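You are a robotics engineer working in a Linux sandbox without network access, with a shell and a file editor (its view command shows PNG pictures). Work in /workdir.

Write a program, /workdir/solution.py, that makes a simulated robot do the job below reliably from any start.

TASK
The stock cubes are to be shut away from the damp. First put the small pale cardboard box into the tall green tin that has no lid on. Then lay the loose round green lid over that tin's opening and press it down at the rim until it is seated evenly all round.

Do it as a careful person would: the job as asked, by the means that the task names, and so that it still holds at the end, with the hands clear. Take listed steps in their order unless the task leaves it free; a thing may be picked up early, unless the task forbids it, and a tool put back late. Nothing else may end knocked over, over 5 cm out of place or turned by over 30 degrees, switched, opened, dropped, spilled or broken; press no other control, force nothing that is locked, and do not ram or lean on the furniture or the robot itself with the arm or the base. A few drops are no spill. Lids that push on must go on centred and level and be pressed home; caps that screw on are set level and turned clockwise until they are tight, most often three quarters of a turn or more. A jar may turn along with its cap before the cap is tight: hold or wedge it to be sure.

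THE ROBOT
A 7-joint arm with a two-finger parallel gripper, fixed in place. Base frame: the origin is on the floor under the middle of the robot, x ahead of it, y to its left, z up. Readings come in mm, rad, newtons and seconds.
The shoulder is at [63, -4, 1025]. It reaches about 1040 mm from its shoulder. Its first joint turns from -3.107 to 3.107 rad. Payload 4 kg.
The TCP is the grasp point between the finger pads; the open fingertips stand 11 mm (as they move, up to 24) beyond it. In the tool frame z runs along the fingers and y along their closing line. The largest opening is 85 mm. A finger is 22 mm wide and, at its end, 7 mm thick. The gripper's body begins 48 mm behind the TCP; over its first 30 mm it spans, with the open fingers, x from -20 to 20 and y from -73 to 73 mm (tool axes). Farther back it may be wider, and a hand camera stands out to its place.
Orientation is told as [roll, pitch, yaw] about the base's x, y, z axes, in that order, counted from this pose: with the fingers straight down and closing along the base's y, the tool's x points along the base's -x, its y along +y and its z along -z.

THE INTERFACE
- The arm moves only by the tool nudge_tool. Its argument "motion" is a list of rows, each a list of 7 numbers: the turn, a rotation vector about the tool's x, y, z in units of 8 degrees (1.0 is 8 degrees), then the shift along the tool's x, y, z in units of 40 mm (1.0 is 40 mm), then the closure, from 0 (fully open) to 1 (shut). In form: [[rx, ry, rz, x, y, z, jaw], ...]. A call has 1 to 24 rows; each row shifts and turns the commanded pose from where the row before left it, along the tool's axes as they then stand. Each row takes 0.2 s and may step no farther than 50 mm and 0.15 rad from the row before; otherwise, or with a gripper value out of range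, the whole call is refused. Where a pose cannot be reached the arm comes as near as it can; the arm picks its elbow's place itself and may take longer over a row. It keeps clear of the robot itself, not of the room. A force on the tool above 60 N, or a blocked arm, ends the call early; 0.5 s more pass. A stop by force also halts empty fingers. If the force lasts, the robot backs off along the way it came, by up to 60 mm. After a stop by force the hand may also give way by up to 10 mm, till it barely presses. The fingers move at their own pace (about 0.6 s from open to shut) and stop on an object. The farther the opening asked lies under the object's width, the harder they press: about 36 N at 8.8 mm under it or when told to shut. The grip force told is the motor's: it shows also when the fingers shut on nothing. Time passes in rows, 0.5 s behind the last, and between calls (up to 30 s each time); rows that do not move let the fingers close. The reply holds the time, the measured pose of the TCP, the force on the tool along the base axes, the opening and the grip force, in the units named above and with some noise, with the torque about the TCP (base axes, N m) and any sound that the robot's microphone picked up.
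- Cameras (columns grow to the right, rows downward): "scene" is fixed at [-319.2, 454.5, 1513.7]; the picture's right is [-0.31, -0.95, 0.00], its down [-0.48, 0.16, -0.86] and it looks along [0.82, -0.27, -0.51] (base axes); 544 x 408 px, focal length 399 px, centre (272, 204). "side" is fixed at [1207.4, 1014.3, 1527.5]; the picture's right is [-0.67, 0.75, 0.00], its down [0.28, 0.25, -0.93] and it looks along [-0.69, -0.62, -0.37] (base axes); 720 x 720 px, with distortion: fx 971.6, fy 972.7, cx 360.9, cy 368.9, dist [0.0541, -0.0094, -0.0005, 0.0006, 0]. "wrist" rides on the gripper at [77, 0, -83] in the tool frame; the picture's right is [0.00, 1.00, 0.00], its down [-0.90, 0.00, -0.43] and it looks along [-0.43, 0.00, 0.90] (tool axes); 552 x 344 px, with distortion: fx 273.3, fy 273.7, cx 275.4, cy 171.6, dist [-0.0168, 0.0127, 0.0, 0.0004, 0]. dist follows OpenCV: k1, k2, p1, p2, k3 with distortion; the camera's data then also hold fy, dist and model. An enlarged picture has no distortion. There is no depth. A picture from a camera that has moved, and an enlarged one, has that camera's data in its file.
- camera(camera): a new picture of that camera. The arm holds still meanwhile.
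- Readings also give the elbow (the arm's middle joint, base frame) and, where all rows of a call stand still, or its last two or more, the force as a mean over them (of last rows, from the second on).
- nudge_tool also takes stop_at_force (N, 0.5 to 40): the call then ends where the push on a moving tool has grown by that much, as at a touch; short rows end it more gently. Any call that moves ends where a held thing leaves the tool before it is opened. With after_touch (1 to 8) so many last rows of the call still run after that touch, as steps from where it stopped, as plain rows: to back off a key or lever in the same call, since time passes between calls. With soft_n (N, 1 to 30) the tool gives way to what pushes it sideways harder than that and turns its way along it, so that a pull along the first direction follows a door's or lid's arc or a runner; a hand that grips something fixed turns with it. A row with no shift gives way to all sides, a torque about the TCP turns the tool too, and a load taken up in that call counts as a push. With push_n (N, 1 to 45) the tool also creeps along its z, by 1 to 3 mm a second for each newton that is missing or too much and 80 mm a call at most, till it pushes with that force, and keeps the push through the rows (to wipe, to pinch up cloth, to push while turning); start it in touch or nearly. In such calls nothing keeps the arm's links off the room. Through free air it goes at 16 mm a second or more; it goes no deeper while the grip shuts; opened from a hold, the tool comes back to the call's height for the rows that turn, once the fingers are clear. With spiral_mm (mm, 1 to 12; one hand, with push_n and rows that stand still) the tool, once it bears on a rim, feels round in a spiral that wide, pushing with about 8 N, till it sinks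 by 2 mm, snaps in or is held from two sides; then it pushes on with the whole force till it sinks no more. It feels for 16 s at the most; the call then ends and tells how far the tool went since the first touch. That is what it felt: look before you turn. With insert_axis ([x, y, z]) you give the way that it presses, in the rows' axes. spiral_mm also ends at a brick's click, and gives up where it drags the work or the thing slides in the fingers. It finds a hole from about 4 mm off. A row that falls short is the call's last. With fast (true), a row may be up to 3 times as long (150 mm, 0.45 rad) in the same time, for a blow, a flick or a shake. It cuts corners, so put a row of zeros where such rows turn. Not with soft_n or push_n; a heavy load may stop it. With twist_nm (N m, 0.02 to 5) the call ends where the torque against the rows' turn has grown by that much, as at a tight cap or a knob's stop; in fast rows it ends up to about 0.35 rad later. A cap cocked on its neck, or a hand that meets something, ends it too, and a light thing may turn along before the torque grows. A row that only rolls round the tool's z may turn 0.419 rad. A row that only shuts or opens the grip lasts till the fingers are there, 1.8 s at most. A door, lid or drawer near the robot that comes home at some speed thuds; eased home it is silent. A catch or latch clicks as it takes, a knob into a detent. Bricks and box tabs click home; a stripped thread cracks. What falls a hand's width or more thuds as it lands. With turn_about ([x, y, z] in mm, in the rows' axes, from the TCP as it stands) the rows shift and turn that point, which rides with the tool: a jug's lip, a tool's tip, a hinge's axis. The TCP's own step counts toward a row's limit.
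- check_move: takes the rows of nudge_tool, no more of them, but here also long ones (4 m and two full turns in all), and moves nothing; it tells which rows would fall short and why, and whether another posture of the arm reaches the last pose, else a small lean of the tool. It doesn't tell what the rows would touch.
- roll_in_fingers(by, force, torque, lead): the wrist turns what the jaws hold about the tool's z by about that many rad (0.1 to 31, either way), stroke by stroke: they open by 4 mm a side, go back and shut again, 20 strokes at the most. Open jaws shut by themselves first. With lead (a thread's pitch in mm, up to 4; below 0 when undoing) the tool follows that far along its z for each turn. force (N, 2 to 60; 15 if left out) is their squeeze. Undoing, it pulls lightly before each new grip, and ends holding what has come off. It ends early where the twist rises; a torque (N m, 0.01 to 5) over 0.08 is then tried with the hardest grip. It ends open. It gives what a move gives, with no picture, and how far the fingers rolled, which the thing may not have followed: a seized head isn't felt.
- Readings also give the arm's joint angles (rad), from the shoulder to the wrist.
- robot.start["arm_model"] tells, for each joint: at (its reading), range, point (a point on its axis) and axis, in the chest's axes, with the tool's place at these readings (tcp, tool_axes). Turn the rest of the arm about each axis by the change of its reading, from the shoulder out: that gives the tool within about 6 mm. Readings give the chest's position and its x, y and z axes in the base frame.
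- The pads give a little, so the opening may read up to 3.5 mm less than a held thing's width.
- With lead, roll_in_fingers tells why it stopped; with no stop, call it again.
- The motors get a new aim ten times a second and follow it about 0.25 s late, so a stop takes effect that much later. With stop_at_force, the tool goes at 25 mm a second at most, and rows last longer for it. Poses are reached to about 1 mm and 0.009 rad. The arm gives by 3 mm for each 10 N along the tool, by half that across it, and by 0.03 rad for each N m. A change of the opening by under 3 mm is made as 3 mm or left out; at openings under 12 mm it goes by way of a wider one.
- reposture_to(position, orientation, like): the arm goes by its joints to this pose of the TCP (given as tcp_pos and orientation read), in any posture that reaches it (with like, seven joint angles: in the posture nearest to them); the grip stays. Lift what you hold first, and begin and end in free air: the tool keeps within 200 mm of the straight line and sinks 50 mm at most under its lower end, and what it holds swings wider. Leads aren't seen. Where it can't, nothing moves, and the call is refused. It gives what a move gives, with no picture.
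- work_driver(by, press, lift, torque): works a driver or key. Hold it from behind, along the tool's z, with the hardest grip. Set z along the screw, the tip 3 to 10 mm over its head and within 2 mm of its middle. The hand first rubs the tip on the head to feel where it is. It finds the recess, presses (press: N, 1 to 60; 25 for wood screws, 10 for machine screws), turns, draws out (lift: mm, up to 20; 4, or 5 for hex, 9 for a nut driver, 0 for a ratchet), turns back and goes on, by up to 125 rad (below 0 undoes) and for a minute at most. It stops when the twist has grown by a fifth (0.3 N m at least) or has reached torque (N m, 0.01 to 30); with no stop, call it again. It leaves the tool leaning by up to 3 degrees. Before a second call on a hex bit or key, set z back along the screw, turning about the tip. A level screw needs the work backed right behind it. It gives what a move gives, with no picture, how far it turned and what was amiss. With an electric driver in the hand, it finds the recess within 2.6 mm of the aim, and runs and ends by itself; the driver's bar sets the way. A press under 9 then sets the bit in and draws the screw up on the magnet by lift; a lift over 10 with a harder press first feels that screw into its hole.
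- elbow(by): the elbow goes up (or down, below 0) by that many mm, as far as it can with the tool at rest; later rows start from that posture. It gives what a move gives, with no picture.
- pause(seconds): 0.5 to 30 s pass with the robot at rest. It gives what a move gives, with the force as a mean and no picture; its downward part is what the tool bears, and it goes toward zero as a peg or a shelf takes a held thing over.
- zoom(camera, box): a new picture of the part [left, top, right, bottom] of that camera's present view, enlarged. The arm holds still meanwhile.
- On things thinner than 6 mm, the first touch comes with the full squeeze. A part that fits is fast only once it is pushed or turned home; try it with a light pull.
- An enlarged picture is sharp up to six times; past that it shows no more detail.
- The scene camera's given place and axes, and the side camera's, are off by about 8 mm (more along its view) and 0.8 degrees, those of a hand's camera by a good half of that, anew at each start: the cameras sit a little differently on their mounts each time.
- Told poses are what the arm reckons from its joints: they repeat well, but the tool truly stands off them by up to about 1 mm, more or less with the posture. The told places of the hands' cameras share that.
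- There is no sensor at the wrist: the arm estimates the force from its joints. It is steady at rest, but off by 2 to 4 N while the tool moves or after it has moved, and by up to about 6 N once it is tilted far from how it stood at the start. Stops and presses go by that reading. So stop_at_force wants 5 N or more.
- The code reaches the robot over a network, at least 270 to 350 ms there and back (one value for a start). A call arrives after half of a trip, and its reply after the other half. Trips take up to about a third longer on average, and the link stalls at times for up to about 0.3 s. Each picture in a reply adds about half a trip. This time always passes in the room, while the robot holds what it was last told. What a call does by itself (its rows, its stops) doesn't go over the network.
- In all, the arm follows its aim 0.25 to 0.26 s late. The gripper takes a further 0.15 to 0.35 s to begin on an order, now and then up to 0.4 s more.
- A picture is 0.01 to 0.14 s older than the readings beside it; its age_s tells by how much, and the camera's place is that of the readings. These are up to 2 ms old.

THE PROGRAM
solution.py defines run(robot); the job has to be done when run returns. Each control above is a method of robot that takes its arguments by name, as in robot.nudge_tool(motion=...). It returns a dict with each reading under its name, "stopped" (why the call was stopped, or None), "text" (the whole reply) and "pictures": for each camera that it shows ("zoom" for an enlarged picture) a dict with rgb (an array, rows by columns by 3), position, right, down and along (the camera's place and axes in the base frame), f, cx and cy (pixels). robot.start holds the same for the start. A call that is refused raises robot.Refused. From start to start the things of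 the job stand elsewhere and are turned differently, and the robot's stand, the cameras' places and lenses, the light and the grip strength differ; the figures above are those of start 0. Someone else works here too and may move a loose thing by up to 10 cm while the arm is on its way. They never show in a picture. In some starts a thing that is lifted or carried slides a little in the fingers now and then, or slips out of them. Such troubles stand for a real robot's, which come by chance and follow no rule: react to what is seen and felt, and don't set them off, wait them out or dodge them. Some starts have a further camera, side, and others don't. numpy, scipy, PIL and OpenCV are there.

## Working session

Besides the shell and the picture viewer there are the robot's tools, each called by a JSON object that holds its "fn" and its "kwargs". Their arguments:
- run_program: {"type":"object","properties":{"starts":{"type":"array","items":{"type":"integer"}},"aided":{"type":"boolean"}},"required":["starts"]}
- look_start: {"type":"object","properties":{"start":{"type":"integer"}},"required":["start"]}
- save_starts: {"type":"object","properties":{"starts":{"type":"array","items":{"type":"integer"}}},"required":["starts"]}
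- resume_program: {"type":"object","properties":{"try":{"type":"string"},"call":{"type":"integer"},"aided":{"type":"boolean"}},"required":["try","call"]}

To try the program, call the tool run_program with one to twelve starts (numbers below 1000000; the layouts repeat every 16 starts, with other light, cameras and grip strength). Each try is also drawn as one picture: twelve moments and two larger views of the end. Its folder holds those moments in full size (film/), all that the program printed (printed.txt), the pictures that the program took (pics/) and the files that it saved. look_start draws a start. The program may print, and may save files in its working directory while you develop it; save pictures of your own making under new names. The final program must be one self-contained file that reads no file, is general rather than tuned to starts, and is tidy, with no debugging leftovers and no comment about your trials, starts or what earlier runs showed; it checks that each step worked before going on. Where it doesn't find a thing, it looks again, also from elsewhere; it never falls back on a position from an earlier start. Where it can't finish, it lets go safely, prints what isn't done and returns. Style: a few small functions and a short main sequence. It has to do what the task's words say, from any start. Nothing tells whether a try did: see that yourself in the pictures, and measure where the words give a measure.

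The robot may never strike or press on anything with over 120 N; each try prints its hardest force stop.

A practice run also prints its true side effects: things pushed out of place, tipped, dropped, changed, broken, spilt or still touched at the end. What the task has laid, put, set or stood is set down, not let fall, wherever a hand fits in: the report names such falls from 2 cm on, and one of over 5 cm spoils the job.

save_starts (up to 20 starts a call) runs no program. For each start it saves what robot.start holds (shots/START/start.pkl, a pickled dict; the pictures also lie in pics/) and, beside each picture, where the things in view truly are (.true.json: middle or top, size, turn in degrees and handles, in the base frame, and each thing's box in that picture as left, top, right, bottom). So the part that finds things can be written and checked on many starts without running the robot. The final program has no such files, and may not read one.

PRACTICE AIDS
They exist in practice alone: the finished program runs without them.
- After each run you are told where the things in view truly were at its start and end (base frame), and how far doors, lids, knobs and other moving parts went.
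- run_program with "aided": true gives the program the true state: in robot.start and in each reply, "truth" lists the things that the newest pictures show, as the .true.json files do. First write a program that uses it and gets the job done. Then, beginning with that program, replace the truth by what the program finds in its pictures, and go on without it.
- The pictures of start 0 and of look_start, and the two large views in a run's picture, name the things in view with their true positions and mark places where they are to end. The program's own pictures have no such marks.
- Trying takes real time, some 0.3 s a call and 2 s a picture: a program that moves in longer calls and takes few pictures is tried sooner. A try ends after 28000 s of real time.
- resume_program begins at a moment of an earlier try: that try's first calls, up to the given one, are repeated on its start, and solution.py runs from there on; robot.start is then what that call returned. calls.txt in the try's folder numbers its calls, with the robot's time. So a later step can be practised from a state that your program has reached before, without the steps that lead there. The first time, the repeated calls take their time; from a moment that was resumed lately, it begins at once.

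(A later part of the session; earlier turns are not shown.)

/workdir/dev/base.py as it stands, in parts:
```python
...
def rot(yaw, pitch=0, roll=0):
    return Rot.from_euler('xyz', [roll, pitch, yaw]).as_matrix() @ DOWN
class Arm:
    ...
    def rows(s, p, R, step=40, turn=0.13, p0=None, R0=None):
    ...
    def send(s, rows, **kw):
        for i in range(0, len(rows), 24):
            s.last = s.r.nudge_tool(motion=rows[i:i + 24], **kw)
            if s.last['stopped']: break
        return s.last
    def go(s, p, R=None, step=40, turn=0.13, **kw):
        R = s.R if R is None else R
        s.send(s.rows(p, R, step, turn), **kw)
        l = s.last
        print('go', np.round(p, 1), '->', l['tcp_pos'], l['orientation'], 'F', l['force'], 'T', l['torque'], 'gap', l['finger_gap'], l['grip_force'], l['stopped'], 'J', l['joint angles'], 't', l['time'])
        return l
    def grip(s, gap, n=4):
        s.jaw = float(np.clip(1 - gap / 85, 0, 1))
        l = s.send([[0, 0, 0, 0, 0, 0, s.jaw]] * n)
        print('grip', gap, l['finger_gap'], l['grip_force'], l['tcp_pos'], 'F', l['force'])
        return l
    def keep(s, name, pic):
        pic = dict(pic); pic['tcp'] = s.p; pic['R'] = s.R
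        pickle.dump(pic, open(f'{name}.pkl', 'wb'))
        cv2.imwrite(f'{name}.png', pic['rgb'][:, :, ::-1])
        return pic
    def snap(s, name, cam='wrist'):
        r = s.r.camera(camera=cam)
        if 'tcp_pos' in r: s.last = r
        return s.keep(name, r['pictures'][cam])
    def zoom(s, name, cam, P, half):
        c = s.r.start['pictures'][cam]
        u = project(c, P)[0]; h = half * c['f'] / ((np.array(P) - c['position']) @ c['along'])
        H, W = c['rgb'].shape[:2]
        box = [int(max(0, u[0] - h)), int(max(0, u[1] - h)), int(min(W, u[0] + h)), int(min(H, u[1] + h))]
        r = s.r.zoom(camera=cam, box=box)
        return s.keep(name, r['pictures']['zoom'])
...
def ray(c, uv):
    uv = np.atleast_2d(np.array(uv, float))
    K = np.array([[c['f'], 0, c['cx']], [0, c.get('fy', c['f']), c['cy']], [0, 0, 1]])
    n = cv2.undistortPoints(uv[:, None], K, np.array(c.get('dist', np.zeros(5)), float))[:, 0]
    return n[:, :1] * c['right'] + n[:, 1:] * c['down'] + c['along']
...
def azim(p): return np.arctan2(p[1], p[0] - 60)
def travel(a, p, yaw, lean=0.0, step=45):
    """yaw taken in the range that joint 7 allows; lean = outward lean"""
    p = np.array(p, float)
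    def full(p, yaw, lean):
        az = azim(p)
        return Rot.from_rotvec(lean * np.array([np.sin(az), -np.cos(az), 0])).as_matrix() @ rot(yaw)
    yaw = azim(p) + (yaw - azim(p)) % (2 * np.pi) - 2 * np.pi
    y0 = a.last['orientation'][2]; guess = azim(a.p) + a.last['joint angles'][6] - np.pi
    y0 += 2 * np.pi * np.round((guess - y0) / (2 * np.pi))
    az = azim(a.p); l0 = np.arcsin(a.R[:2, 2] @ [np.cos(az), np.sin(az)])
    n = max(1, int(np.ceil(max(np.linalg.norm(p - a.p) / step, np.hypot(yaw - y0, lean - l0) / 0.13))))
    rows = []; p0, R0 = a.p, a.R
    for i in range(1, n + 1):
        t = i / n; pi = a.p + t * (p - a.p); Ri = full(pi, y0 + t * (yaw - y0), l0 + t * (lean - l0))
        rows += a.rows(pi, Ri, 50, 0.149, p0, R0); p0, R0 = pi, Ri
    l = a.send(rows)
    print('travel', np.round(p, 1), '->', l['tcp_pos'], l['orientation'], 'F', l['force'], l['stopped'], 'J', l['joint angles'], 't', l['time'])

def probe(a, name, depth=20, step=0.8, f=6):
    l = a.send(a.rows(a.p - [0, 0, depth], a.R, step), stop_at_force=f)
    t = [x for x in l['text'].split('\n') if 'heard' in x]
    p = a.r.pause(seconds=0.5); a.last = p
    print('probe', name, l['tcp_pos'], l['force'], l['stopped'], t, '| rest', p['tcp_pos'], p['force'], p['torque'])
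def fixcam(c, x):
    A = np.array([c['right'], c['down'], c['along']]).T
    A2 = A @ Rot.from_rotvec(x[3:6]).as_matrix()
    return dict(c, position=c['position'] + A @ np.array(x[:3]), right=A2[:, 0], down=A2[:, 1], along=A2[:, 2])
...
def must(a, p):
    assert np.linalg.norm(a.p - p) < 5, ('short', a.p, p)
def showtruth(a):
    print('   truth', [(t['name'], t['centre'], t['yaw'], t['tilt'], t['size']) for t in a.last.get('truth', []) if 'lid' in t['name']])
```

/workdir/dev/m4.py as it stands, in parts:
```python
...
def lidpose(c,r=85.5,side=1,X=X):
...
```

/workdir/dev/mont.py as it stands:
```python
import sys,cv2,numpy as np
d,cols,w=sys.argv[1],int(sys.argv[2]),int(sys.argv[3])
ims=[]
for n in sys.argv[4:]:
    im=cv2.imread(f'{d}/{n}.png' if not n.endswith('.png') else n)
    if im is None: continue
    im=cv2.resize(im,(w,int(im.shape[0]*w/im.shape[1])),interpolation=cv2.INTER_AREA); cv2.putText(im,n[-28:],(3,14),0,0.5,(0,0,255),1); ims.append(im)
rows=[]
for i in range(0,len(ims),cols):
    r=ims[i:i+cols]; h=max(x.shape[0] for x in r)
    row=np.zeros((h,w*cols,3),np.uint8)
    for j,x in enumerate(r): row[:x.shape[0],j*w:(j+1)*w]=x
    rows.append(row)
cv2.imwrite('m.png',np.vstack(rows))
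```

{"fn": "run_program", "kwargs": {"starts": [12], "aided": true}}

```text
start 12: the program ran to its end; ended at 69 s after 37 calls; force stops 0; side effects: none; picture: runs/007_start12/film.png
truly, at the start (base frame, mm): stock cube box middle [631.0, 129.0, 756.0], turned 152.0 degrees; stained cracker tin middle [462.0, 310.0, 894.0], turned 86.0 degrees
truly, at the end (base frame, mm): stock cube box middle [631.0, 129.0, 756.0], turned 152.0 degrees; stained cracker tin middle [462.0, 310.0, 894.0], turned 86.0 degrees; stained tin lid middle [243.0, 539.0, 724.0], turned 144.0 degrees; drying rice cake middle [387.0, 699.0, 727.0], turned -165.0 degrees; drying rice cake middle [430.0, 665.0, 728.0], turned 40.0 degrees; drying rice cake middle [472.0, 626.0, 728.0], turned -71.0 degrees; drying rice cake middle [342.0, 745.0, 728.0], turned -41.0 degrees; drying rice cake middle [508.0, 589.0, 728.0], turned 157.0 degrees; drying rice cake middle [546.0, 551.0, 727.0], turned 153.0 degrees; drying rice cake middle [416.0, 742.0, 728.0], turned 156.0 degrees; drying rice cake middle [467.0, 705.0, 727.0], turned 44.0 degrees; drying rice cake middle [295.0, 798.0, 727.0], turned 25.0 degrees; drying rice cake middle [505.0, 665.0, 727.0], turned 157.0 degrees; drying rice cake middle [382.0, 781.0, 727.0], turned 64.0 degrees; drying rice cake middle [591.0, 507.0, 727.0], turned 109.0 degrees; drying rice cake middle [548.0, 638.0, 727.0], turned -153.0 degrees
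[172.0, 172.0, 9.0])]
   truth [('stained tin lid', [242.0, 537.0, 758.0], 144.0, 11, [172.0, 172.0, 9.0])]
go [224.5 460.7 995.7] -> [224.4, 459.7, 996.2] [0.0, -0.005, -0.348] F [1.3, 1.6, 0.7] T [-0.02, 0.04, 0.0] gap 7.6 23.7 None J [1.297, 0.463, 0.108, 1.417, -0.045, 1.264, 1.607] t 28.5
go [224.4 459.7 796.2] -> [224.4, 460.9, 796.0] [0.005, -0.002, -0.349] F [0.6, 0.9, 1.4] T [-0.03, -0.01, -0.04] gap 7.6 23.8 None J [1.281, 0.723, 0.086, 1.691, -0.082, 0.726, 1.639] t 30.4
   truth [('stained tin lid', [243.0, 537.0, 757.0], 144.0, 12, [172.0, 172.0, 9.0])]
go [225.3 460.5 747. ] -> [224.6, 460.3, 746.5] [0.003, 0.007, -0.339] F [0.6, 1.6, 2.7] T [0.06, 0.04, 0.13] gap 7.6 23.8 None J [1.255, 0.815, 0.054, 1.712, -0.08, 0.614, 1.651] t 33.9
grip 28 27.6 0.0 [224.6, 460.7, 747.3] F [0.5, 1.4, 1.9]
go [225.3 460.5 790. ] -> [225.5, 460.6, 790.2] [0.002, 0.007, -0.349] F [-0.5, 0.3, 0.1] T [0.0, -0.05, -0.02] gap 27.6 0.1 None J [1.274, 0.735, 0.089, 1.691, -0.101, 0.719, 1.66] t 37.5
go [225.3 460.5 748.5] -> [225.0, 460.3, 747.7] [0.001, 0.0, -0.339] F [0.2, 0.0, 2.2] T [-0.01, 0.27, 0.13] gap 27.6 0.0 None J [1.272, 0.815, 0.073, 1.71, -0.091, 0.618, 1.656] t 40.1
grip 0 8.0 24.0 [225.0, 460.1, 748.1] F [-0.3, 0.4, 2.4]
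go [225.  460.1 798.1] -> [225.4, 460.9, 798.1] [-0.003, -0.003, -0.346] F [0.6, 1.4, -0.3] T [-0.25, 0.1, -0.07] gap 8.0 24.2 None J [1.276, 0.723, 0.079, 1.681, -0.07, 0.744, 1.63] t 45.1
   truth [('stained tin lid', [244.0, 538.0, 767.0], 144.0, 5, [172.0, 172.0, 9.0])]
   truth [('stained tin lid', [244.0, 538.0, 766.0], 144.0, 6, [172.0, 172.0, 9.0])]
go [225.3 460.7 997.6] -> [224.5, 461.8, 996.6] [0.0, -0.003, -0.346] F [0.5, -0.5, 1.2] T [0.19, 0.19, 0.04] gap 7.6 23.9 None J [1.302, 0.468, 0.117, 1.41, -0.052, 1.267, 1.613] t 58.4
go [224.5 461.8 796.6] -> [224.3, 460.7, 798.4] [0.002, 0.0, -0.346] F [0.5, 0.5, 0.3] T [0.05, 0.09, -0.24] gap 7.6 23.9 None J [1.286, 0.719, 0.096, 1.688, -0.094, 0.737, 1.651] t 61.0
   truth [('stained tin lid', [243.0, 538.0, 766.0], 144.0, 6, [172.0, 172.0, 9.0])]
go [225.3 460.5 749.5] -> [224.9, 461.1, 749.3] [0.005, 0.002, -0.346] F [1.1, 0.7, 0.5] T [0.15, 0.1, -0.11] gap 7.6 23.6 None J [1.271, 0.81, 0.073, 1.712, -0.094, 0.618, 1.651] t 64.6
grip 28 27.6 0.1 [225.0, 461.1, 749.5] F [0.9, 0.2, 1.1]
go [225.3 460.5 790. ] -> [225.8, 460.3, 789.8] [0.003, 0.002, -0.346] F [1.4, 0.0, 0.4] T [0.08, 0.08, 0.12] gap 27.6 0.2 None J [1.267, 0.735, 0.072, 1.695, -0.075, 0.712, 1.639] t 68.0
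```

```bash
cd /workdir; d=$(ls -d runs/* | tail -1); grep -E 'truth|grip' $d/printed.txt | cut -c1-150; python3 dev/m4.py $d w0 a00 a01 a02 a03 a04 a10 a11 a12 a13 a14; python3 dev/mont.py $d 4 400 a00 a01 a03 s03 a10 a11 a13 s13
```

```text
grip 28 28.0 0.0 [225.1, 460.4, 1129.8] F [1.1, 1.7, 0.5]
   truth [('stained tin lid', [255.0, 537.0, 724.0], 135.0, 0, [172.0, 172.0, 9.0])]
grip 0 8.4 23.7 [224.5, 460.9, 746.2] F [-0.8, 0.5, 2.6]
   truth [('stained tin lid', [242.0, 537.0, 759.0], 144.0, 11, [172.0, 172.0, 9.0])]
   truth [('stained tin lid', [242.0, 537.0, 758.0], 144.0, 11, [172.0, 172.0, 9.0])]
   truth [('stained tin lid', [243.0, 537.0, 757.0], 144.0, 12, [172.0, 172.0, 9.0])]
grip 28 27.6 0.0 [224.6, 460.7, 747.3] F [0.5, 1.4, 1.9]
grip 0 8.0 24.0 [225.0, 460.1, 748.1] F [-0.3, 0.4, 2.4]
   truth [('stained tin lid', [244.0, 538.0, 767.0], 144.0, 5, [172.0, 172.0, 9.0])]
   truth [('stained tin lid', [244.0, 538.0, 766.0], 144.0, 6, [172.0, 172.0, 9.0])]
   truth [('stained tin lid', [243.0, 538.0, 766.0], 144.0, 6, [172.0, 172.0, 9.0])]
grip 28 27.6 0.1 [225.0, 461.1, 749.5] F [0.9, 0.2, 1.1]
w0 (array([  1.8, -58.1,  65. ]), array([  339.2, -5207.8]), np.float64(133.04))
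a00 (array([-14.4, -21. , -66.8]), array([-7.8, 34.9]), np.float64(16.73))
a01 (array([-13.2, -35.2,  28.4]), array([-4344.6,   925.3]), np.float64(71.57))
a02 (array([-12.9, -33.5,  27.9]), array([-4345. ,   925.9]), np.float64(73.67))
a03 (array([ 16.2, -66.4,  70.2]), array([-23.8,  13.1]), np.float64(139.6))
a04 (array([  2.4, -58.8,  65.3]), array([-12.9,   8. ]), np.float64(133.79))
a10 (array([  24.6,  -63.1, -105.5]), array([-4485.5,  1054.4]), np.float64(3.36))
a11 (array([  9.8, -79.1,  24. ]), array([-24.1,   7. ]), np.float64(85.06))
a12 (array([  4.5, -77.9,  42.6]), array([-25.4,   9.4]), np.float64(90.2))
a13 (array([ 125.7,  -46.4, -229.7]), array([-61.3,  67.3]), np.float64(0.47))
a14 (array([  4.5, -54.9,  18.1]), array([-4706.2,   202.6]), np.float64(110.74))
```

View /workdir/m.png

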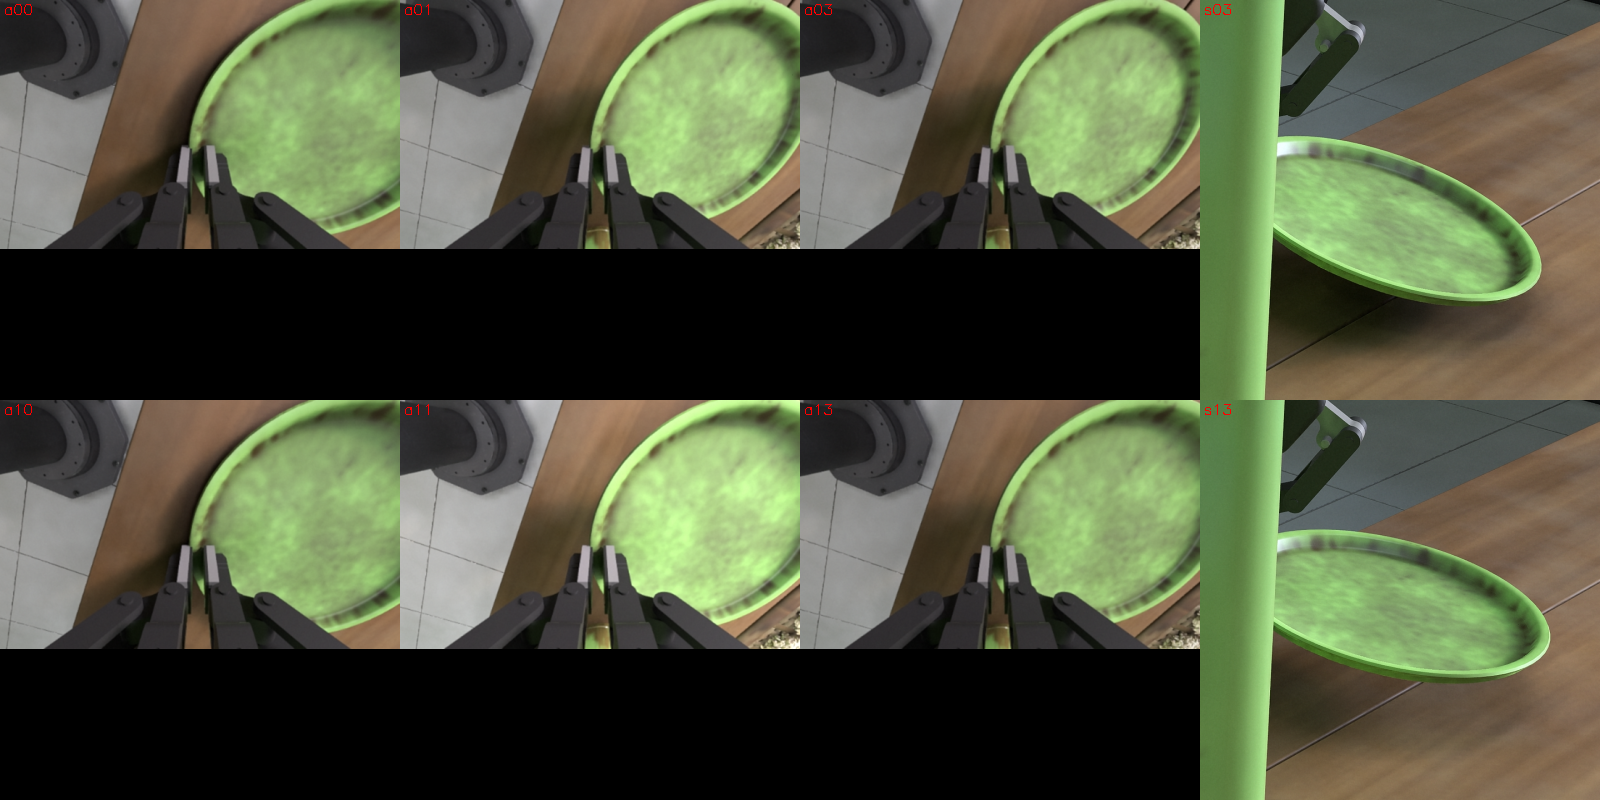

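```bash
cd /workdir; python3 - <<'EOF'
import sys; sys.path.insert(0,'dev')
from m4 import *
for n in 'w0 a00 a01 a02 a03 a04 a10 a11 a12 a13 a14'.split():
    c=pickle.load(open(f'runs/007_start12/{n}.pkl','rb')); p,t,e=lidpose(c,86,-1); print(n,p,t,e,(c['tcp']+c['R']@p).round(1))
EOF
```

```text
w0 [15.  81.6 98.3] [-41.6  46.5] 1.14 [239.  542.3 691.7]
a00 [16.  93.1 38.1] [-14.5   1.8] 1.12 [240.7 554.  708.3]
a01 [10.  79.7 33.9] [ -1.4 -10.5] 0.46 [241.7 539.2 762.1]
a02 [14.4 94.9 59.8] [-13.2  -6.3] 4.01 [242.3 554.8 735.6]
a03 [10.9 79.2 37.1] [ -1.7 -12. ] 0.36 [241.4 539.2 759.3]
a04 [11.8 80.2 62.8] [-1440.5  5400.3] 0.31 [241.5 540.3 727.6]
a10 [19.8 99.6 46.9] [-1281.9  -181. ] 1.78 [239.5 560.7 701.5]
a11 [10.4 80.3 27.2] [-0.5 -5. ] 0.46 [242.9 539.9 770.6]
a12 [10.4 80.4 27.1] [-0.5 -5.3] 0.49 [242.8 539.8 770.2]
a13 [10.4 80.9 28.6] [-0.4 -6.2] 0.42 [242.  540.4 770. ]
a14 [30.1 57.7 79.2] [-587.  1131.6] 0.3 [217.  525.1 710.8]
```

```bash
cd /workdir; cat > dev/lidfit.py <<'EOF'
from scipy.optimize import least_squares
X12=[0,1.5,-5.5,*np.radians([.14,.41,.2])]
def outline(c):
    im=cv2.GaussianBlur(c['rgb'].astype(np.float32),(0,0),0.8)
    m=((im[...,1]-im[...,0])>5).astype(np.uint8)
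    dark=cv2.dilate((im.max(2)<70).astype(np.uint8),np.ones((7,7)))
    ct=max(cv2.findContours(m,cv2.RETR_EXTERNAL,cv2.CHAIN_APPROX_NONE)[0],key=cv2.contourArea)[:,0]
    ok=(ct[:,0]>2)&(ct[:,1]>2)&(ct[:,0]<549)&(ct[:,1]<341)&(dark[ct[:,1],ct[:,0]]==0)
    return ct[ok].astype(float)
def lidpose(c,side,zg,X=X12,r=86):
    e=outline(c); c2=fixcam(c,X); R=c['R']
    o=(c2['position']-c['tcp'])@R; d=ray(c2,e)@R
    def nrm(x):
        n=np.array([np.tan(x[3]),np.tan(x[4]),1]); return n/np.linalg.norm(n)
    def res(x):
        n=nrm(x)
        t=((x[:3]-o)@n)/(d@n); P=o+d*t[:,None]
        return np.r_[(np.linalg.norm(P-x[:3],axis=1)-r)*273/t, np.full(20,(np.array([0,0,zg])-x[:3])@n)]
    best=min((least_squares(res,[x0,side*81*np.cos(a),zg+81*np.sin(a),0,-side*a],loss='cauchy') for a in (0,.15,.3) for x0 in (-10,10)),key=lambda s:s.cost)
    print('lidpose',best.x[:3].round(1),np.degrees(best.x[3:]).round(1),np.median(abs(best.fun)).round(2))
    return best.x[:3],nrm(best.x)
def heard(l): return [x for x in l['text'].split('\n') if 'heard' in x]
EOF
cat > dev/e5.py <<'EOF'
def run(robot):
    a = Arm(robot)
    lid = np.array([255, 537.]); tin = np.array([462, 310.])
    az = azim(lid); u = np.array([np.cos(az), np.sin(az)])
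    yaw = az - np.pi / 2; R = rot(yaw)
    g = lid - 82 * u
    travel(a, [*g, 1130], yaw); a.grip(28)
    a.go([*g, 790], R)
    a.go([*g, 748], R, step=8)
    a.grip(0, 6)
    a.go(a.p + [0, 0, 50], R, step=10)
    travel(a, [*g, 1140], yaw, 0.1); must(a, [*g, 1140])
    c, n = lidpose(a.snap('w1'), 1, 19); showtruth(a)
    az = azim(tin); yaw = az - np.pi / 2
    Rt = rot(yaw); Rl = Rot.align_vectors([[0, 0, -1]], [Rt @ n])[0].as_matrix() @ Rt
    P = np.array([*tin, 1110]) - Rl @ c
    a.go(P, Rl); a.snap('w2'); showtruth(a)
    a.go(P - [0, 0, 30], Rl, step=10); a.snap('w3'); showtruth(a)
    a.zoom('s3', 'side', [*tin, 1070], 110)
    probe(a, 'lay', 16); a.snap('w4'); showtruth(a)
    a.zoom('s4', 'side', [*tin, 1070], 110)
    print(heard(a.grip(20))); a.go(a.p + [0, 0, 30], Rl, step=10); a.snap('w5'); showtruth(a)
    a.zoom('s5', 'side', [*tin, 1070], 110)
    a.grip(0)
EOF
cat dev/base.py dev/lidfit.py dev/e5.py > solution.py
```

```text
(no output)
```

{"fn": "run_program", "kwargs": {"starts": [12], "aided": true}}

```text
start 12: the program ran to its end; ended at 35 s after 22 calls; force stops 0; side effects: none; picture: runs/008_start12/film.png
truly, at the start (base frame, mm): stock cube box middle [631.0, 129.0, 756.0], turned 152.0 degrees; stained cracker tin middle [462.0, 310.0, 894.0], turned 86.0 degrees
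truly, at the end (base frame, mm): stock cube box middle [631.0, 129.0, 756.0], turned 152.0 degrees; stained cracker tin middle [462.0, 310.0, 894.0], turned 86.0 degrees; stained tin lid middle [462.0, 310.0, 1068.0], turned 109.0 degrees
travel [ 227.   459.9 1130. ] -> [227.4, 460.0, 1129.9] [-0.005, -0.002, -0.349] F [0.6, 0.6, 1.5] None J [1.272, 0.436, 0.096, 1.028, -0.038, 1.684, 1.602] t 1.8
grip 28 28.0 0.0 [227.1, 460.2, 1129.6] F [0.9, 1.3, 0.5]
go [227.  459.9 790. ] -> [226.4, 461.2, 790.2] [0.005, 0.005, -0.347] F [0.5, 1.9, 1.6] T [-0.22, 0.0, -0.01] gap 28.0 0.0 None J [1.274, 0.735, 0.087, 1.691, -0.096, 0.714, 1.656] t 6.9
go [227.  459.9 748. ] -> [226.6, 459.6, 748.2] [-0.004, 0.0, -0.347] F [0.8, 1.2, 1.2] T [-0.24, 0.05, 0.03] gap 28.0 0.0 None J [1.267, 0.815, 0.073, 1.703, -0.091, 0.63, 1.651] t 9.0
grip 0 9.2 24.0 [226.6, 459.6, 748.7] F [0.4, 1.2, 1.2]
go [226.6 459.6 798.7] -> [226.5, 459.8, 799.5] [0.002, -0.002, -0.354] F [2.0, 1.4, -0.4] T [-0.25, 0.16, -0.04] gap 8.8 23.7 None J [1.283, 0.717, 0.096, 1.688, -0.091, 0.738, 1.644] t 13.3
travel [ 227.   459.9 1140. ] -> [227.4, 459.3, 1139.0] [0.097, 0.0, -0.344] F [0.6, 0.2, -0.6] None J [1.285, 0.351, 0.106, 1.133, -0.042, 1.562, 1.609] t 15.8
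lidpose [ 7.6 81.1 22.8] [-0.1 -2.6] 1.13
   truth [('stained tin lid', [249.0, 539.0, 1119.0], 140.0, 3, [172.0, 172.0, 9.0])]
go [ 401.7  253.9 1129. ] -> [401.6, 253.5, 1127.7] [0.046, 0.009, -0.918] F [0.5, 0.2, -0.4] T [-0.16, 0.12, 0.0] gap 8.8 23.0 None J [0.895, 0.234, 0.36, 1.34, -0.094, 1.538, 1.677] t 18.9
   truth [('stained tin lid', [462.0, 308.0, 1103.0], 107.0, 1, [172.0, 172.0, 9.0])]
go [ 401.7  253.9 1099. ] -> [401.3, 253.9, 1099.6] [0.051, 0.002, -0.916] F [0.8, 1.4, 0.7] T [-0.06, 0.16, -0.07] gap 8.8 23.9 None J [0.899, 0.232, 0.349, 1.431, -0.086, 1.442, 1.674] t 20.9
   truth [('stained tin lid', [462.0, 309.0, 1075.0], 107.0, 0, [172.0, 172.0, 9.0])]
probe lay [401.1, 254.1, 1095.8] [0.4, 1.3, 1.8] stopped in row 10: the force on the tool changed by as much as was asked; the commanded pose now lies on the row's line, as far along as the tool got [] | rest [401.1, 254.1, 1095.8] [0.4, 1.5, 1.5] [-0.05, 0.14, -0.09]
   truth [('stained tin lid', [461.0, 309.0, 1071.0], 108.0, 0, [172.0, 172.0, 9.0])]
grip 20 20.0 0.0 [401.1, 254.0, 1095.8] F [0.5, 0.9, 1.5]
[]
go [ 401.1  254.  1125.8] -> [401.6, 254.1, 1125.4] [0.04, -0.004, -0.916] F [0.5, 0.8, 0.7] T [-0.18, 0.12, -0.17] gap 20.0 0.0 None J [0.89, 0.239, 0.34, 1.339, -0.08, 1.538, 1.667] t 31.4
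   truth [('stained tin lid', [462.0, 310.0, 1068.0], 109.0, 0, [172.0, 172.0, 9.0])]
grip 0 0.0 18.3 [401.6, 254.2, 1125.3] F [0.5, 0.8, 0.8]
```

```bash
cd /workdir; d=$(ls -d runs/* | tail -1); grep -E 'lidpose' $d/printed.txt | cut -c1-150; tail -1 $d/calls.txt; python3 dev/mont.py $d 3 500 w3 w4 w5 s3 s4 s5; python3 -c "
import cv2,numpy as np
m=cv2.imread('m.png'); cv2.imwrite('m.png',np.vstack([m[:311],m[311+130:311+370]]))"
```

```text
lidpose [ 7.6 81.1 22.8] [-0.1 -2.6] 1.13
22 34.7 s nudge_tool
```

View /workdir/m.png

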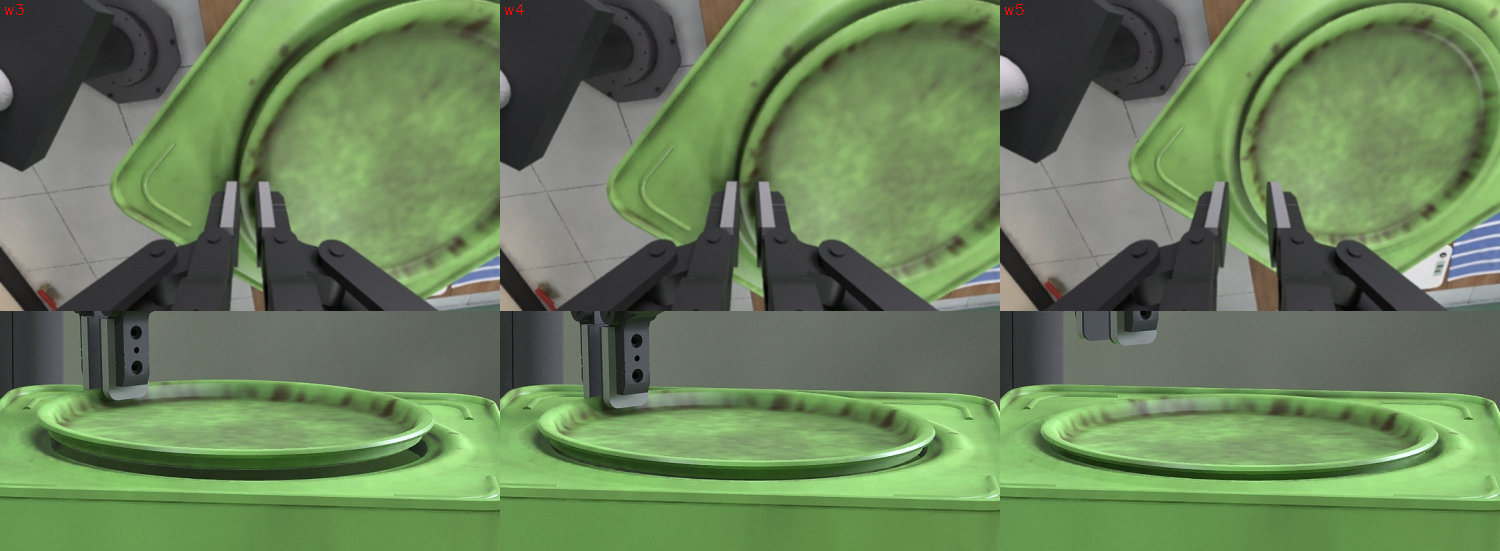

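```bash
cd /workdir; python3 - <<'EOF'
import pickle
s=pickle.load(open('shots/12/start.pkl','rb'))
c={k:(v.tolist() if hasattr(v,'tolist') else v) for k,v in s['pictures']['side'].items() if k!='rgb'}
open('dev/side12.py','w').write('SIDE='+repr(c)+'''
SIDE={k:(np.array(v) if isinstance(v,list) else v) for k,v in SIDE.items()}; SIDE['rgb']=np.zeros((720,720,3))
def addside(robot): robot.start.setdefault('pictures',{})['side']=SIDE
''')
EOF
cat > dev/e6.py <<'EOF'
def run(robot):
    addside(robot)
    a = Arm(robot); a.jaw = 1.0
    tin = np.array([462, 310.]); az = azim(tin)
    R = rot(az - np.pi / 2)
    for k, ang in enumerate((180, 0, 90, 270)):
        t = az + np.radians(ang); g = tin + 83 * np.array([np.cos(t), np.sin(t)])
        a.go([*g, 1108], R); must(a, [*g, 1108])
        a.go([*g, 1101], R)
        probe(a, f'touch {ang}', 12, 0.6, 5); showtruth(a)
        for f in (10, 20, 30, 40):
            l = a.send([[0, 0, 0, 0, 0, 0, 1]] * 6, push_n=f)
            print(' push', f, l['tcp_pos'], l['force'], l['stopped'], heard(l), l['time'])
        a.go([*g, 1108], R)
        a.snap(f'w{k}'); showtruth(a)
        a.zoom(f's{k}', 'side', [*tin, 1070], 110)
EOF
cat dev/base.py dev/lidfit.py dev/side12.py dev/e6.py > solution.py
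```

```text
(no output)
```

{"fn": "resume_program", "kwargs": {"try": "runs/008_start12", "call": 22, "aided": true}}

```text
start 12: the program crashed; ended at 55 s after 12 calls; force stops 0; side effects: none; picture: runs/009_start12/film.png
truly, at the start (base frame, mm): stock cube box middle [631.0, 129.0, 756.0], turned 152.0 degrees; stained cracker tin middle [462.0, 310.0, 894.0], turned 86.0 degrees
truly, at the end (base frame, mm): stock cube box middle [631.0, 129.0, 756.0], turned 152.0 degrees; stained cracker tin middle [463.0, 312.0, 894.0], turned 86.0 degrees; stained tin lid middle [463.0, 312.0, 1068.0], turned 108.0 degrees; drying rice cake middle [636.0, 461.0, 727.0], turned -159.0 degrees; drying rice cake middle [591.0, 507.0, 727.0], turned 109.0 degrees; drying rice cake middle [680.0, 417.0, 728.0], turned 59.0 degrees; drying rice cake middle [546.0, 551.0, 727.0], turned 153.0 degrees; drying rice cake middle [722.0, 375.0, 727.0], turned -56.0 degrees; drying rice cake middle [679.0, 501.0, 727.0], turned -150.0 degrees; drying rice cake middle [633.0, 549.0, 727.0], turned -34.0 degrees; drying rice cake middle [723.0, 461.0, 727.0], turned -147.0 degrees; drying rice cake middle [508.0, 589.0, 728.0], turned 157.0 degrees; drying rice cake middle [588.0, 600.0, 727.0], turned -126.0 degrees; drying rice cake middle [770.0, 414.0, 728.0], turned -167.0 degrees
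go [ 396.3  259.3 1108. ] -> [396.4, 259.2, 1108.4] [0.004, 0.007, -0.916] F [1.0, 1.0, 2.1] T [0.04, -0.01, -0.04] gap 0.0 19.0 None J [0.888, 0.264, 0.332, 1.358, -0.093, 1.531, 1.662] t 35.8
go [ 396.3  259.3 1101. ] -> [395.9, 259.0, 1100.7] [-0.002, 0.0, -0.916] F [0.7, 1.6, 2.1] T [-0.03, 0.04, 0.15] gap 0.0 19.0 None J [0.892, 0.267, 0.328, 1.379, -0.086, 1.511, 1.655] t 36.8
probe touch 180 [395.9, 259.3, 1095.3] [0.3, 1.4, 3.5] stopped in row 16: the force on the tool changed by as much as was asked; the commanded pose now lies on the row's line, as far along as the tool got [] | rest [395.9, 259.3, 1095.3] [0.1, 1.4, 3.4] [-0.16, 0.13, -0.05]
   truth [('stained tin lid', [462.0, 310.0, 1071.0], 109.0, 3, [172.0, 172.0, 9.0])]
 push 10 [395.8, 259.1, 1094.8] [-0.5, 0.6, 11.1] None [] 44.4
 push 20 [395.8, 259.1, 1094.3] [-2.0, 0.0, 19.9] None [] 46.5
 push 30 [395.7, 259.4, 1094.1] [-3.5, -0.8, 28.8] None [] 48.6
 push 40 [395.7, 259.3, 1094.0] [-4.9, -1.5, 39.0] None [] 50.7
go [ 396.3  259.3 1108. ] -> [396.9, 259.2, 1094.4] [-0.012, -0.003, -0.908] F [-1.3, -0.5, 16.3] T [-0.04, 0.08, 0.07] gap 0.0 14.1 None J [0.878, 0.279, 0.311, 1.381, -0.08, 1.506, 1.662] t 51.8
   truth [('stained tin lid', [462.0, 311.0, 1070.0], 109.0, 2, [172.0, 172.0, 9.0])]
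go [ 527.7  360.7 1108. ] -> [528.1, 361.6, 1098.2] [-0.011, 0.002, -0.915] F [-0.2, 1.1, 1.5] T [-0.06, -0.11, -0.09] gap 0.0 18.8 None J [0.731, 0.759, 0.274, 0.567, -0.195, 1.84, 1.646] t 54.9
Traceback (most recent call last):
  File "solution.py", line 142, in run
    a.go([*g, 1108], R); must(a, [*g, 1108])
                         ~~~~^^^^^^^^^^^^^^^
  File "solution.py", line 107, in must
    assert np.linalg.norm(a.p - p) < 5, ('short', a.p, p)
           ^^^^^^^^^^^^^^^^^^^^^^^^^^^
AssertionError: ('short', array([ 528.1,  361.6, 1098.2]), [np.float64(527.7269630101083), np.float64(360.6849714754567), 1108])
```

```bash
cd /workdir; d=$(ls -d runs/* | tail -1); grep -vE '^go' $d/printed.txt | sed 's/: the force on.*got//' | cut -c1-170; python3 -c "
import cv2,numpy as np
ims=[cv2.imread('$d/s%d.png'%k)[270:450] for k in range(4)]
cv2.imwrite('m.png',np.vstack([np.hstack(ims[:2]),np.hstack(ims[2:])]))"
```

```text
probe touch 180 [395.9, 259.3, 1095.3] [0.3, 1.4, 3.5] stopped in row 16 [] | rest [395.9, 259.3, 1095.3] [0.1, 1.4, 3.4] [-0.16, 0.13, -0.05]
   truth [('stained tin lid', [462.0, 310.0, 1071.0], 109.0, 3, [172.0, 172.0, 9.0])]
 push 10 [395.8, 259.1, 1094.8] [-0.5, 0.6, 11.1] None [] 44.4
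 push 20 [395.8, 259.1, 1094.3] [-2.0, 0.0, 19.9] None [] 46.5
 push 30 [395.7, 259.4, 1094.1] [-3.5, -0.8, 28.8] None [] 48.6
 push 40 [395.7, 259.3, 1094.0] [-4.9, -1.5, 39.0] None [] 50.7
   truth [('stained tin lid', [462.0, 311.0, 1070.0], 109.0, 2, [172.0, 172.0, 9.0])]
Traceback (most recent call last):
  File "solution.py", line 142, in run
    a.go([*g, 1108], R); must(a, [*g, 1108])
                         ~~~~^^^^^^^^^^^^^^^
  File "solution.py", line 107, in must
    assert np.linalg.norm(a.p - p) < 5, ('short', a.p, p)
           ^^^^^^^^^^^^^^^^^^^^^^^^^^^
AssertionError: ('short', array([ 528.1,  361.6, 1098.2]), [np.float64(527.7269630101083), np.float64(360.6849714754567), 1108])[ WARN:0@0.073] global loadsave.cpp:275 findDecoder imread_('runs/009_start12/s1.png'): can't open/read file: check file path/integrity
Traceback (most recent call last):
  File "<string>", line 3, in <module>
    ims=[cv2.imread('runs/009_start12/s%d.png'%k)[270:450] for k in range(4)]
         ~~~~~~~~~~~~~~~~~~~~~~~~~~~~~~~~~~~~~~~~^^^^^^^^^
TypeError: 'NoneType' object is not subscriptable
```

View /workdir/m.png

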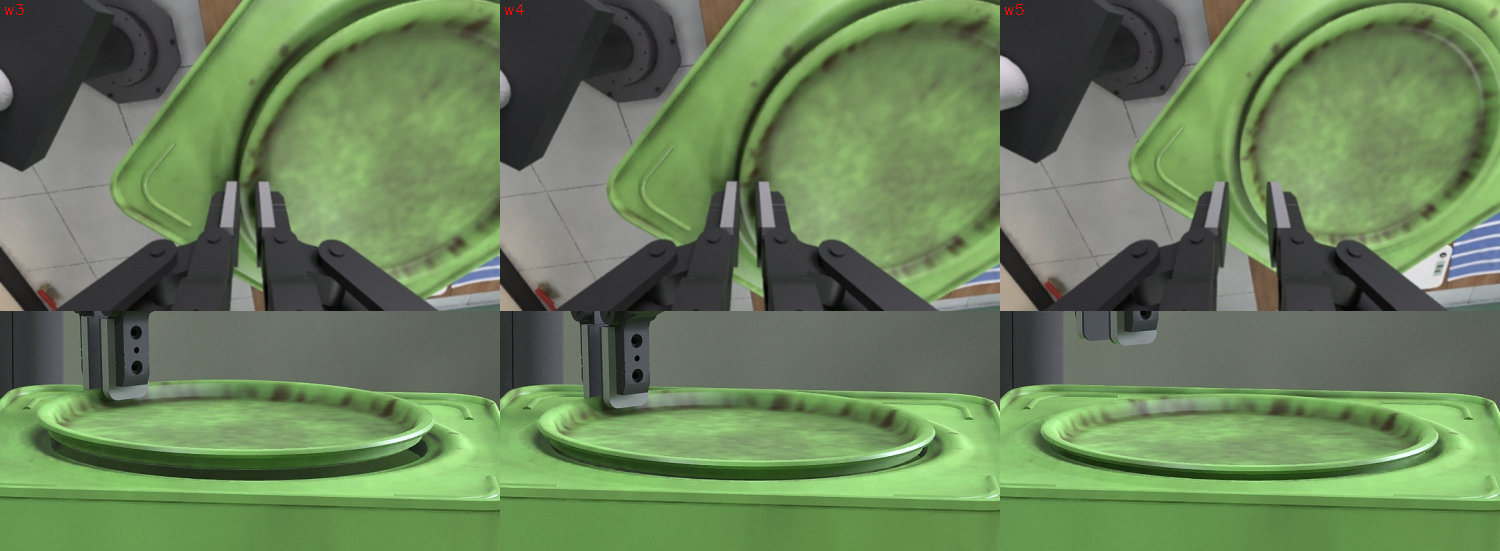

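```bash
cd /workdir; cat > dev/e6.py <<'EOF'
def run(robot):
    addside(robot)
    a = Arm(robot); a.jaw = 1.0
    tin = np.array([462, 310.]); az = azim(tin)
    a.grip(85)
    k = 0
    for f, angs in ((12, (180, 0, 90, 270)), (25, (270, 90, 0, 180)), (40, (180, 0, 90, 270))):
        for ang in angs:
            t = az + np.radians(ang); g = tin + 68 * np.array([np.cos(t), np.sin(t)])
            yaw = az - np.radians(180 if ang % 180 == 0 else 90)
            travel(a, [*g, 1100], yaw); must(a, [*g, 1100])
            a.go([*g, 1090], rot(yaw))
            l = a.send(a.rows(a.p - [0, 0, 40], a.R, 2), stop_at_force=f)
            print('press', f, ang, l['tcp_pos'], l['force'], l['torque'], l['finger_gap'], (l['stopped'] or '')[:18], heard(l), l['time'])
            a.go([*g, 1105], rot(yaw)); a.go([*g, 1105], rot(yaw))
            a.snap(f'w{k}'); showtruth(a)
            k += 1
        a.zoom(f's{f}', 'side', [*tin, 1070], 110)
EOF
cat dev/base.py dev/lidfit.py dev/side12.py dev/e6.py | sed "s/^        print('go'/        if 0: print('go'/; s/^    print('travel'/    if 0: print('travel'/" > solution.py
```

```text
(no output)
```

{"fn": "resume_program", "kwargs": {"try": "runs/008_start12", "call": 22, "aided": true}}

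```text
start 12: the program ran to its end; ended at 156 s after 76 calls; force stops 0; side effects: none; picture: runs/010_start12/film.png
truly, at the start (base frame, mm): stock cube box middle [631.0, 129.0, 756.0], turned 152.0 degrees; stained cracker tin middle [462.0, 310.0, 894.0], turned 86.0 degrees
truly, at the end (base frame, mm): stock cube box middle [631.0, 129.0, 756.0], turned 152.0 degrees; stained cracker tin middle [462.0, 310.0, 894.0], turned 86.0 degrees; stained tin lid middle [462.0, 311.0, 1068.0], turned 109.0 degrees; drying rice cake middle [680.0, 417.0, 728.0], turned 59.0 degrees
grip 85 84.8 0.0 [401.7, 254.4, 1125.4] F [0.5, 0.8, 0.8]
press 12 180 [408.0, 268.7, 1083.2] [0.5, 1.1, 4.6] [-0.11, 0.03, 0.02] 85.3 stopped in row 9:  [] 44.5
   truth [('stained tin lid', [462.0, 311.0, 1068.0], 109.0, 0, [172.0, 172.0, 9.0])]
press 12 0 [514.8, 352.0, 1083.3] [0.3, -0.4, 4.3] [-0.08, 0.1, -0.12] 85.3 stopped in row 10: [] 53.3
   truth [('stained tin lid', [462.0, 311.0, 1068.0], 109.0, 0, [172.0, 172.0, 9.0])]
press 12 90 [420.3, 364.8, 1083.0] [0.8, 0.7, 4.2] [-0.07, 0.18, -0.01] 85.3 stopped in row 9:  [] 63.3
   truth [('stained tin lid', [462.0, 310.0, 1068.0], 109.0, 0, [172.0, 172.0, 9.0])]
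press 12 270 [503.8, 255.8, 1083.2] [0.3, 0.6, 5.3] [-0.05, 0.25, 0.02] 85.3 stopped in row 9:  [] 71.4
   truth [('stained tin lid', [462.0, 311.0, 1068.0], 109.0, 0, [172.0, 172.0, 9.0])]
press 25 270 [503.5, 257.1, 1083.3] [1.0, 0.2, 5.0] [-0.02, 0.22, -0.14] 85.3 stopped in row 14: [] 80.7
   truth [('stained tin lid', [462.0, 311.0, 1068.0], 109.0, 0, [172.0, 172.0, 9.0])]
press 25 90 [420.2, 363.7, 1083.2] [1.2, 0.4, 5.7] [-0.05, 0.16, -0.11] 85.3 stopped in row 14: [] 90.0
   truth [('stained tin lid', [461.0, 311.0, 1068.0], 109.0, 0, [172.0, 172.0, 9.0])]
press 25 0 [514.8, 351.5, 1083.4] [0.5, -0.4, 4.2] [0.0, 0.03, -0.11] 85.3 stopped in row 15: [] 101.2
   truth [('stained tin lid', [462.0, 311.0, 1068.0], 109.0, 0, [172.0, 172.0, 9.0])]
press 25 180 [408.9, 268.3, 1083.3] [-0.8, 0.4, 4.1] [0.08, 0.13, -0.01] 85.3 stopped in row 13: [] 110.3
   truth [('stained tin lid', [462.0, 311.0, 1068.0], 109.0, 0, [172.0, 172.0, 9.0])]
press 40 180 [408.3, 268.1, 1083.4] [-1.0, 0.8, 3.9] [-0.22, -0.02, -0.1] 85.3 stopped in row 16: [] 120.0
   truth [('stained tin lid', [462.0, 311.0, 1068.0], 109.0, 0, [172.0, 172.0, 9.0])]
press 40 0 [515.9, 350.8, 1083.5] [-1.5, -0.1, 4.4] [-0.17, -0.09, -0.13] 85.3 stopped in row 20: [] 130.4
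   truth [('stained tin lid', [462.0, 311.0, 1068.0], 109.0, 0, [172.0, 172.0, 9.0])]
press 40 90 [420.7, 363.2, 1083.7] [1.1, 1.0, 2.9] [0.08, 0.13, -0.08] 85.3 stopped in row 19: [] 142.6
   truth [('stained tin lid', [462.0, 311.0, 1068.0], 109.0, 0, [172.0, 172.0, 9.0])]
press 40 270 [503.1, 256.4, 1083.5] [0.4, 0.7, 5.0] [-0.08, -0.09, 0.0] 85.3 stopped in row 19: [] 152.8
   truth [('stained tin lid', [462.0, 311.0, 1068.0], 109.0, 0, [172.0, 172.0, 9.0])]
```

```bash
cd /workdir; d=$(ls -d runs/* | tail -1); rm m.png; python3 -c "
import cv2,numpy as np
ims=[cv2.imread('runs/008_start12/s5.png')[270:450]]+[cv2.imread('$d/s%d.png'%k)[270:450] for k in (12,25,40)]
cv2.imwrite('m.png',np.vstack([np.hstack(ims[:2]),np.hstack(ims[2:])]))"
```

```text
(no output)
```

View /workdir/m.png

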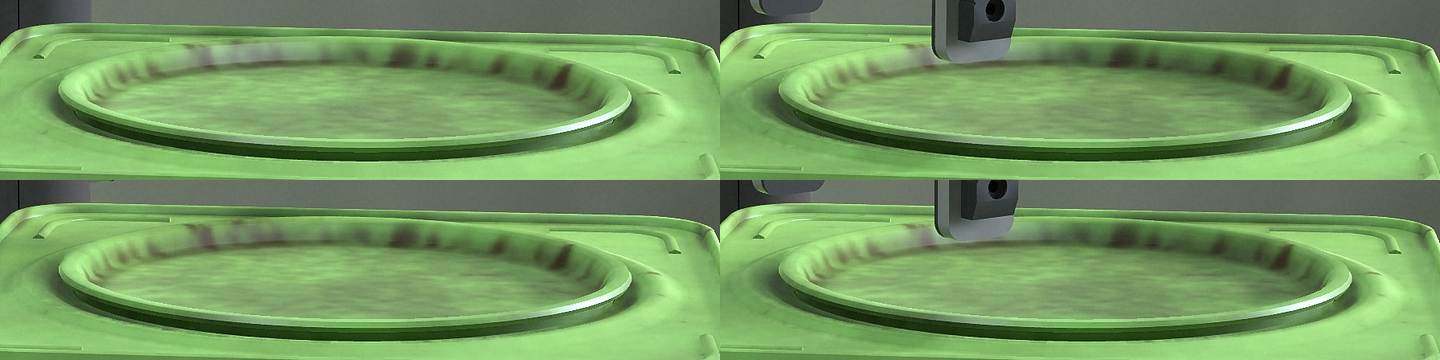

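```bash
cd /workdir; cat > dev/e7.py <<'EOF'
def push(a, g, f, name, z=1101):
    R = a.R
    a.go([*g, 1112], R); a.go([*g, z], R)
    l = a.send(a.rows(a.p - [0, 0, 20], a.R, 2), stop_at_force=6)
    z0 = l['tcp_pos'][2]
    l = a.send([[0, 0, 0, 0, 0, 0, a.jaw]] * 14, push_n=f)
    print('push', name, f, 'touch', z0, l['tcp_pos'], l['force'], l['torque'], l['stopped'], heard(l), l['time'])
    a.snap('tmp'); showtruth(a)
    a.send([[0, 0, 0, 0, 0, -0.3, a.jaw]] * 4); a.go([*g, 1112], R)
    a.snap('tmp'); showtruth(a)
def run(robot):
    addside(robot)
    a = Arm(robot); a.jaw = 1.0
    a.keep('other', robot.zoom(camera='scene', box=[135, 0, 215, 60])['pictures']['zoom'])
    tin = np.array([462, 310.]); az = azim(tin)
    travel(a, [*tin, 1115], az - np.pi / 2)
    push(a, tin, 45, 'centre', 1095)
    a.zoom('s0', 'side', [*tin, 1070], 110)
    for k, ang in enumerate((180, 0, 180, 0)):
        t = az + np.radians(ang); g = tin + 76 * np.array([np.cos(t), np.sin(t)])
        push(a, g, 45, ang, 1106)
        if k < 3: a.zoom(f's{k+1}', 'side', [*tin, 1070], 110)
EOF
cat > dev/mk.sh <<'EOF'
cat dev/base.py dev/lidfit.py dev/side12.py $1 | sed "s/^        print('go'/        if 0: print('go'/; s/^    print('travel'/    if 0: print('travel'/" > solution.py
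EOF
sh dev/mk.sh dev/e7.py
```

```text
(no output)
```

{"fn": "resume_program", "kwargs": {"try": "runs/008_start12", "call": 22, "aided": true}}

```text
start 12: the program ran to its end; ended at 104 s after 46 calls; force stops 0; side effects: none; picture: runs/011_start12/film.png
truly, at the start (base frame, mm): stock cube box middle [631.0, 129.0, 756.0], turned 152.0 degrees; stained cracker tin middle [462.0, 310.0, 894.0], turned 86.0 degrees
truly, at the end (base frame, mm): stock cube box middle [631.0, 129.0, 756.0], turned 152.0 degrees; stained cracker tin middle [462.0, 311.0, 894.0], turned 86.0 degrees; stained tin lid middle [462.0, 311.0, 1067.0], turned 109.0 degrees; drying rice cake middle [636.0, 461.0, 727.0], turned -159.0 degrees; drying rice cake middle [591.0, 507.0, 727.0], turned 109.0 degrees; drying rice cake middle [680.0, 417.0, 728.0], turned 59.0 degrees; drying rice cake middle [546.0, 551.0, 727.0], turned 153.0 degrees; drying rice cake middle [722.0, 375.0, 727.0], turned -56.0 degrees; drying rice cake middle [679.0, 501.0, 727.0], turned -150.0 degrees; drying rice cake middle [633.0, 549.0, 727.0], turned -34.0 degrees; drying rice cake middle [723.0, 461.0, 727.0], turned -147.0 degrees
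push centre 45 touch 1088.9 [461.3, 310.1, 1087.3] [-6.2, -4.4, 45.3] [-0.12, 0.31, 0.2] None ['heard: snap'] 44.7
   truth [('stained tin lid', [462.0, 310.0, 1067.0], 109.0, 0, [172.0, 172.0, 9.0])]
   truth [('stained tin lid', [462.0, 310.0, 1067.0], 109.0, 0, [172.0, 172.0, 9.0])]
push 180 45 touch 1095.2 [401.4, 263.2, 1094.7] [-4.3, -2.6, 45.3] [-0.03, 0.3, 0.16] None [] 58.0
   truth [('stained tin lid', [462.0, 310.0, 1067.0], 109.0, 0, [172.0, 172.0, 9.0])]
   truth [('stained tin lid', [462.0, 310.0, 1067.0], 109.0, 0, [172.0, 172.0, 9.0])]
push 0 45 touch 1095.1 [520.9, 356.1, 1094.4] [-3.0, -1.0, 45.7] [-0.16, -0.09, 0.05] None [] 71.9
   truth [('stained tin lid', [462.0, 310.0, 1067.0], 109.0, 0, [172.0, 172.0, 9.0])]
   truth [('stained tin lid', [462.0, 310.0, 1067.0], 109.0, 0, [172.0, 172.0, 9.0])]
push 180 45 touch 1095.2 [402.0, 263.3, 1094.8] [-3.8, -2.9, 44.4] [-0.01, 0.42, -0.08] None [] 85.8
   truth [('stained tin lid', [462.0, 310.0, 1067.0], 109.0, 0, [172.0, 172.0, 9.0])]
   truth [('stained tin lid', [462.0, 311.0, 1067.0], 109.0, 0, [172.0, 172.0, 9.0])]
push 0 45 touch 1095.3 [521.3, 355.9, 1094.4] [-2.5, -0.9, 44.9] [0.07, -0.19, 0.08] None [] 99.5
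   truth [('stained tin lid', [462.0, 311.0, 1067.0], 109.0, 0, [172.0, 172.0, 9.0])]
   truth [('stained tin lid', [462.0, 311.0, 1067.0], 109.0, 0, [172.0, 172.0, 9.0])]
```

```bash
cd /workdir; d=$(ls -d runs/* | tail -1); rm m.png; python3 -c "
import cv2,numpy as np
ims=[cv2.imread('$d/s%d.png'%k)[270:450] for k in range(4)]
cv2.imwrite('m.png',np.hstack([np.vstack([np.hstack(ims[:2]),np.hstack(ims[2:])]),cv2.resize(cv2.imread('$d/other.png'),(480,360))]))"
```

```text
(no output)
```

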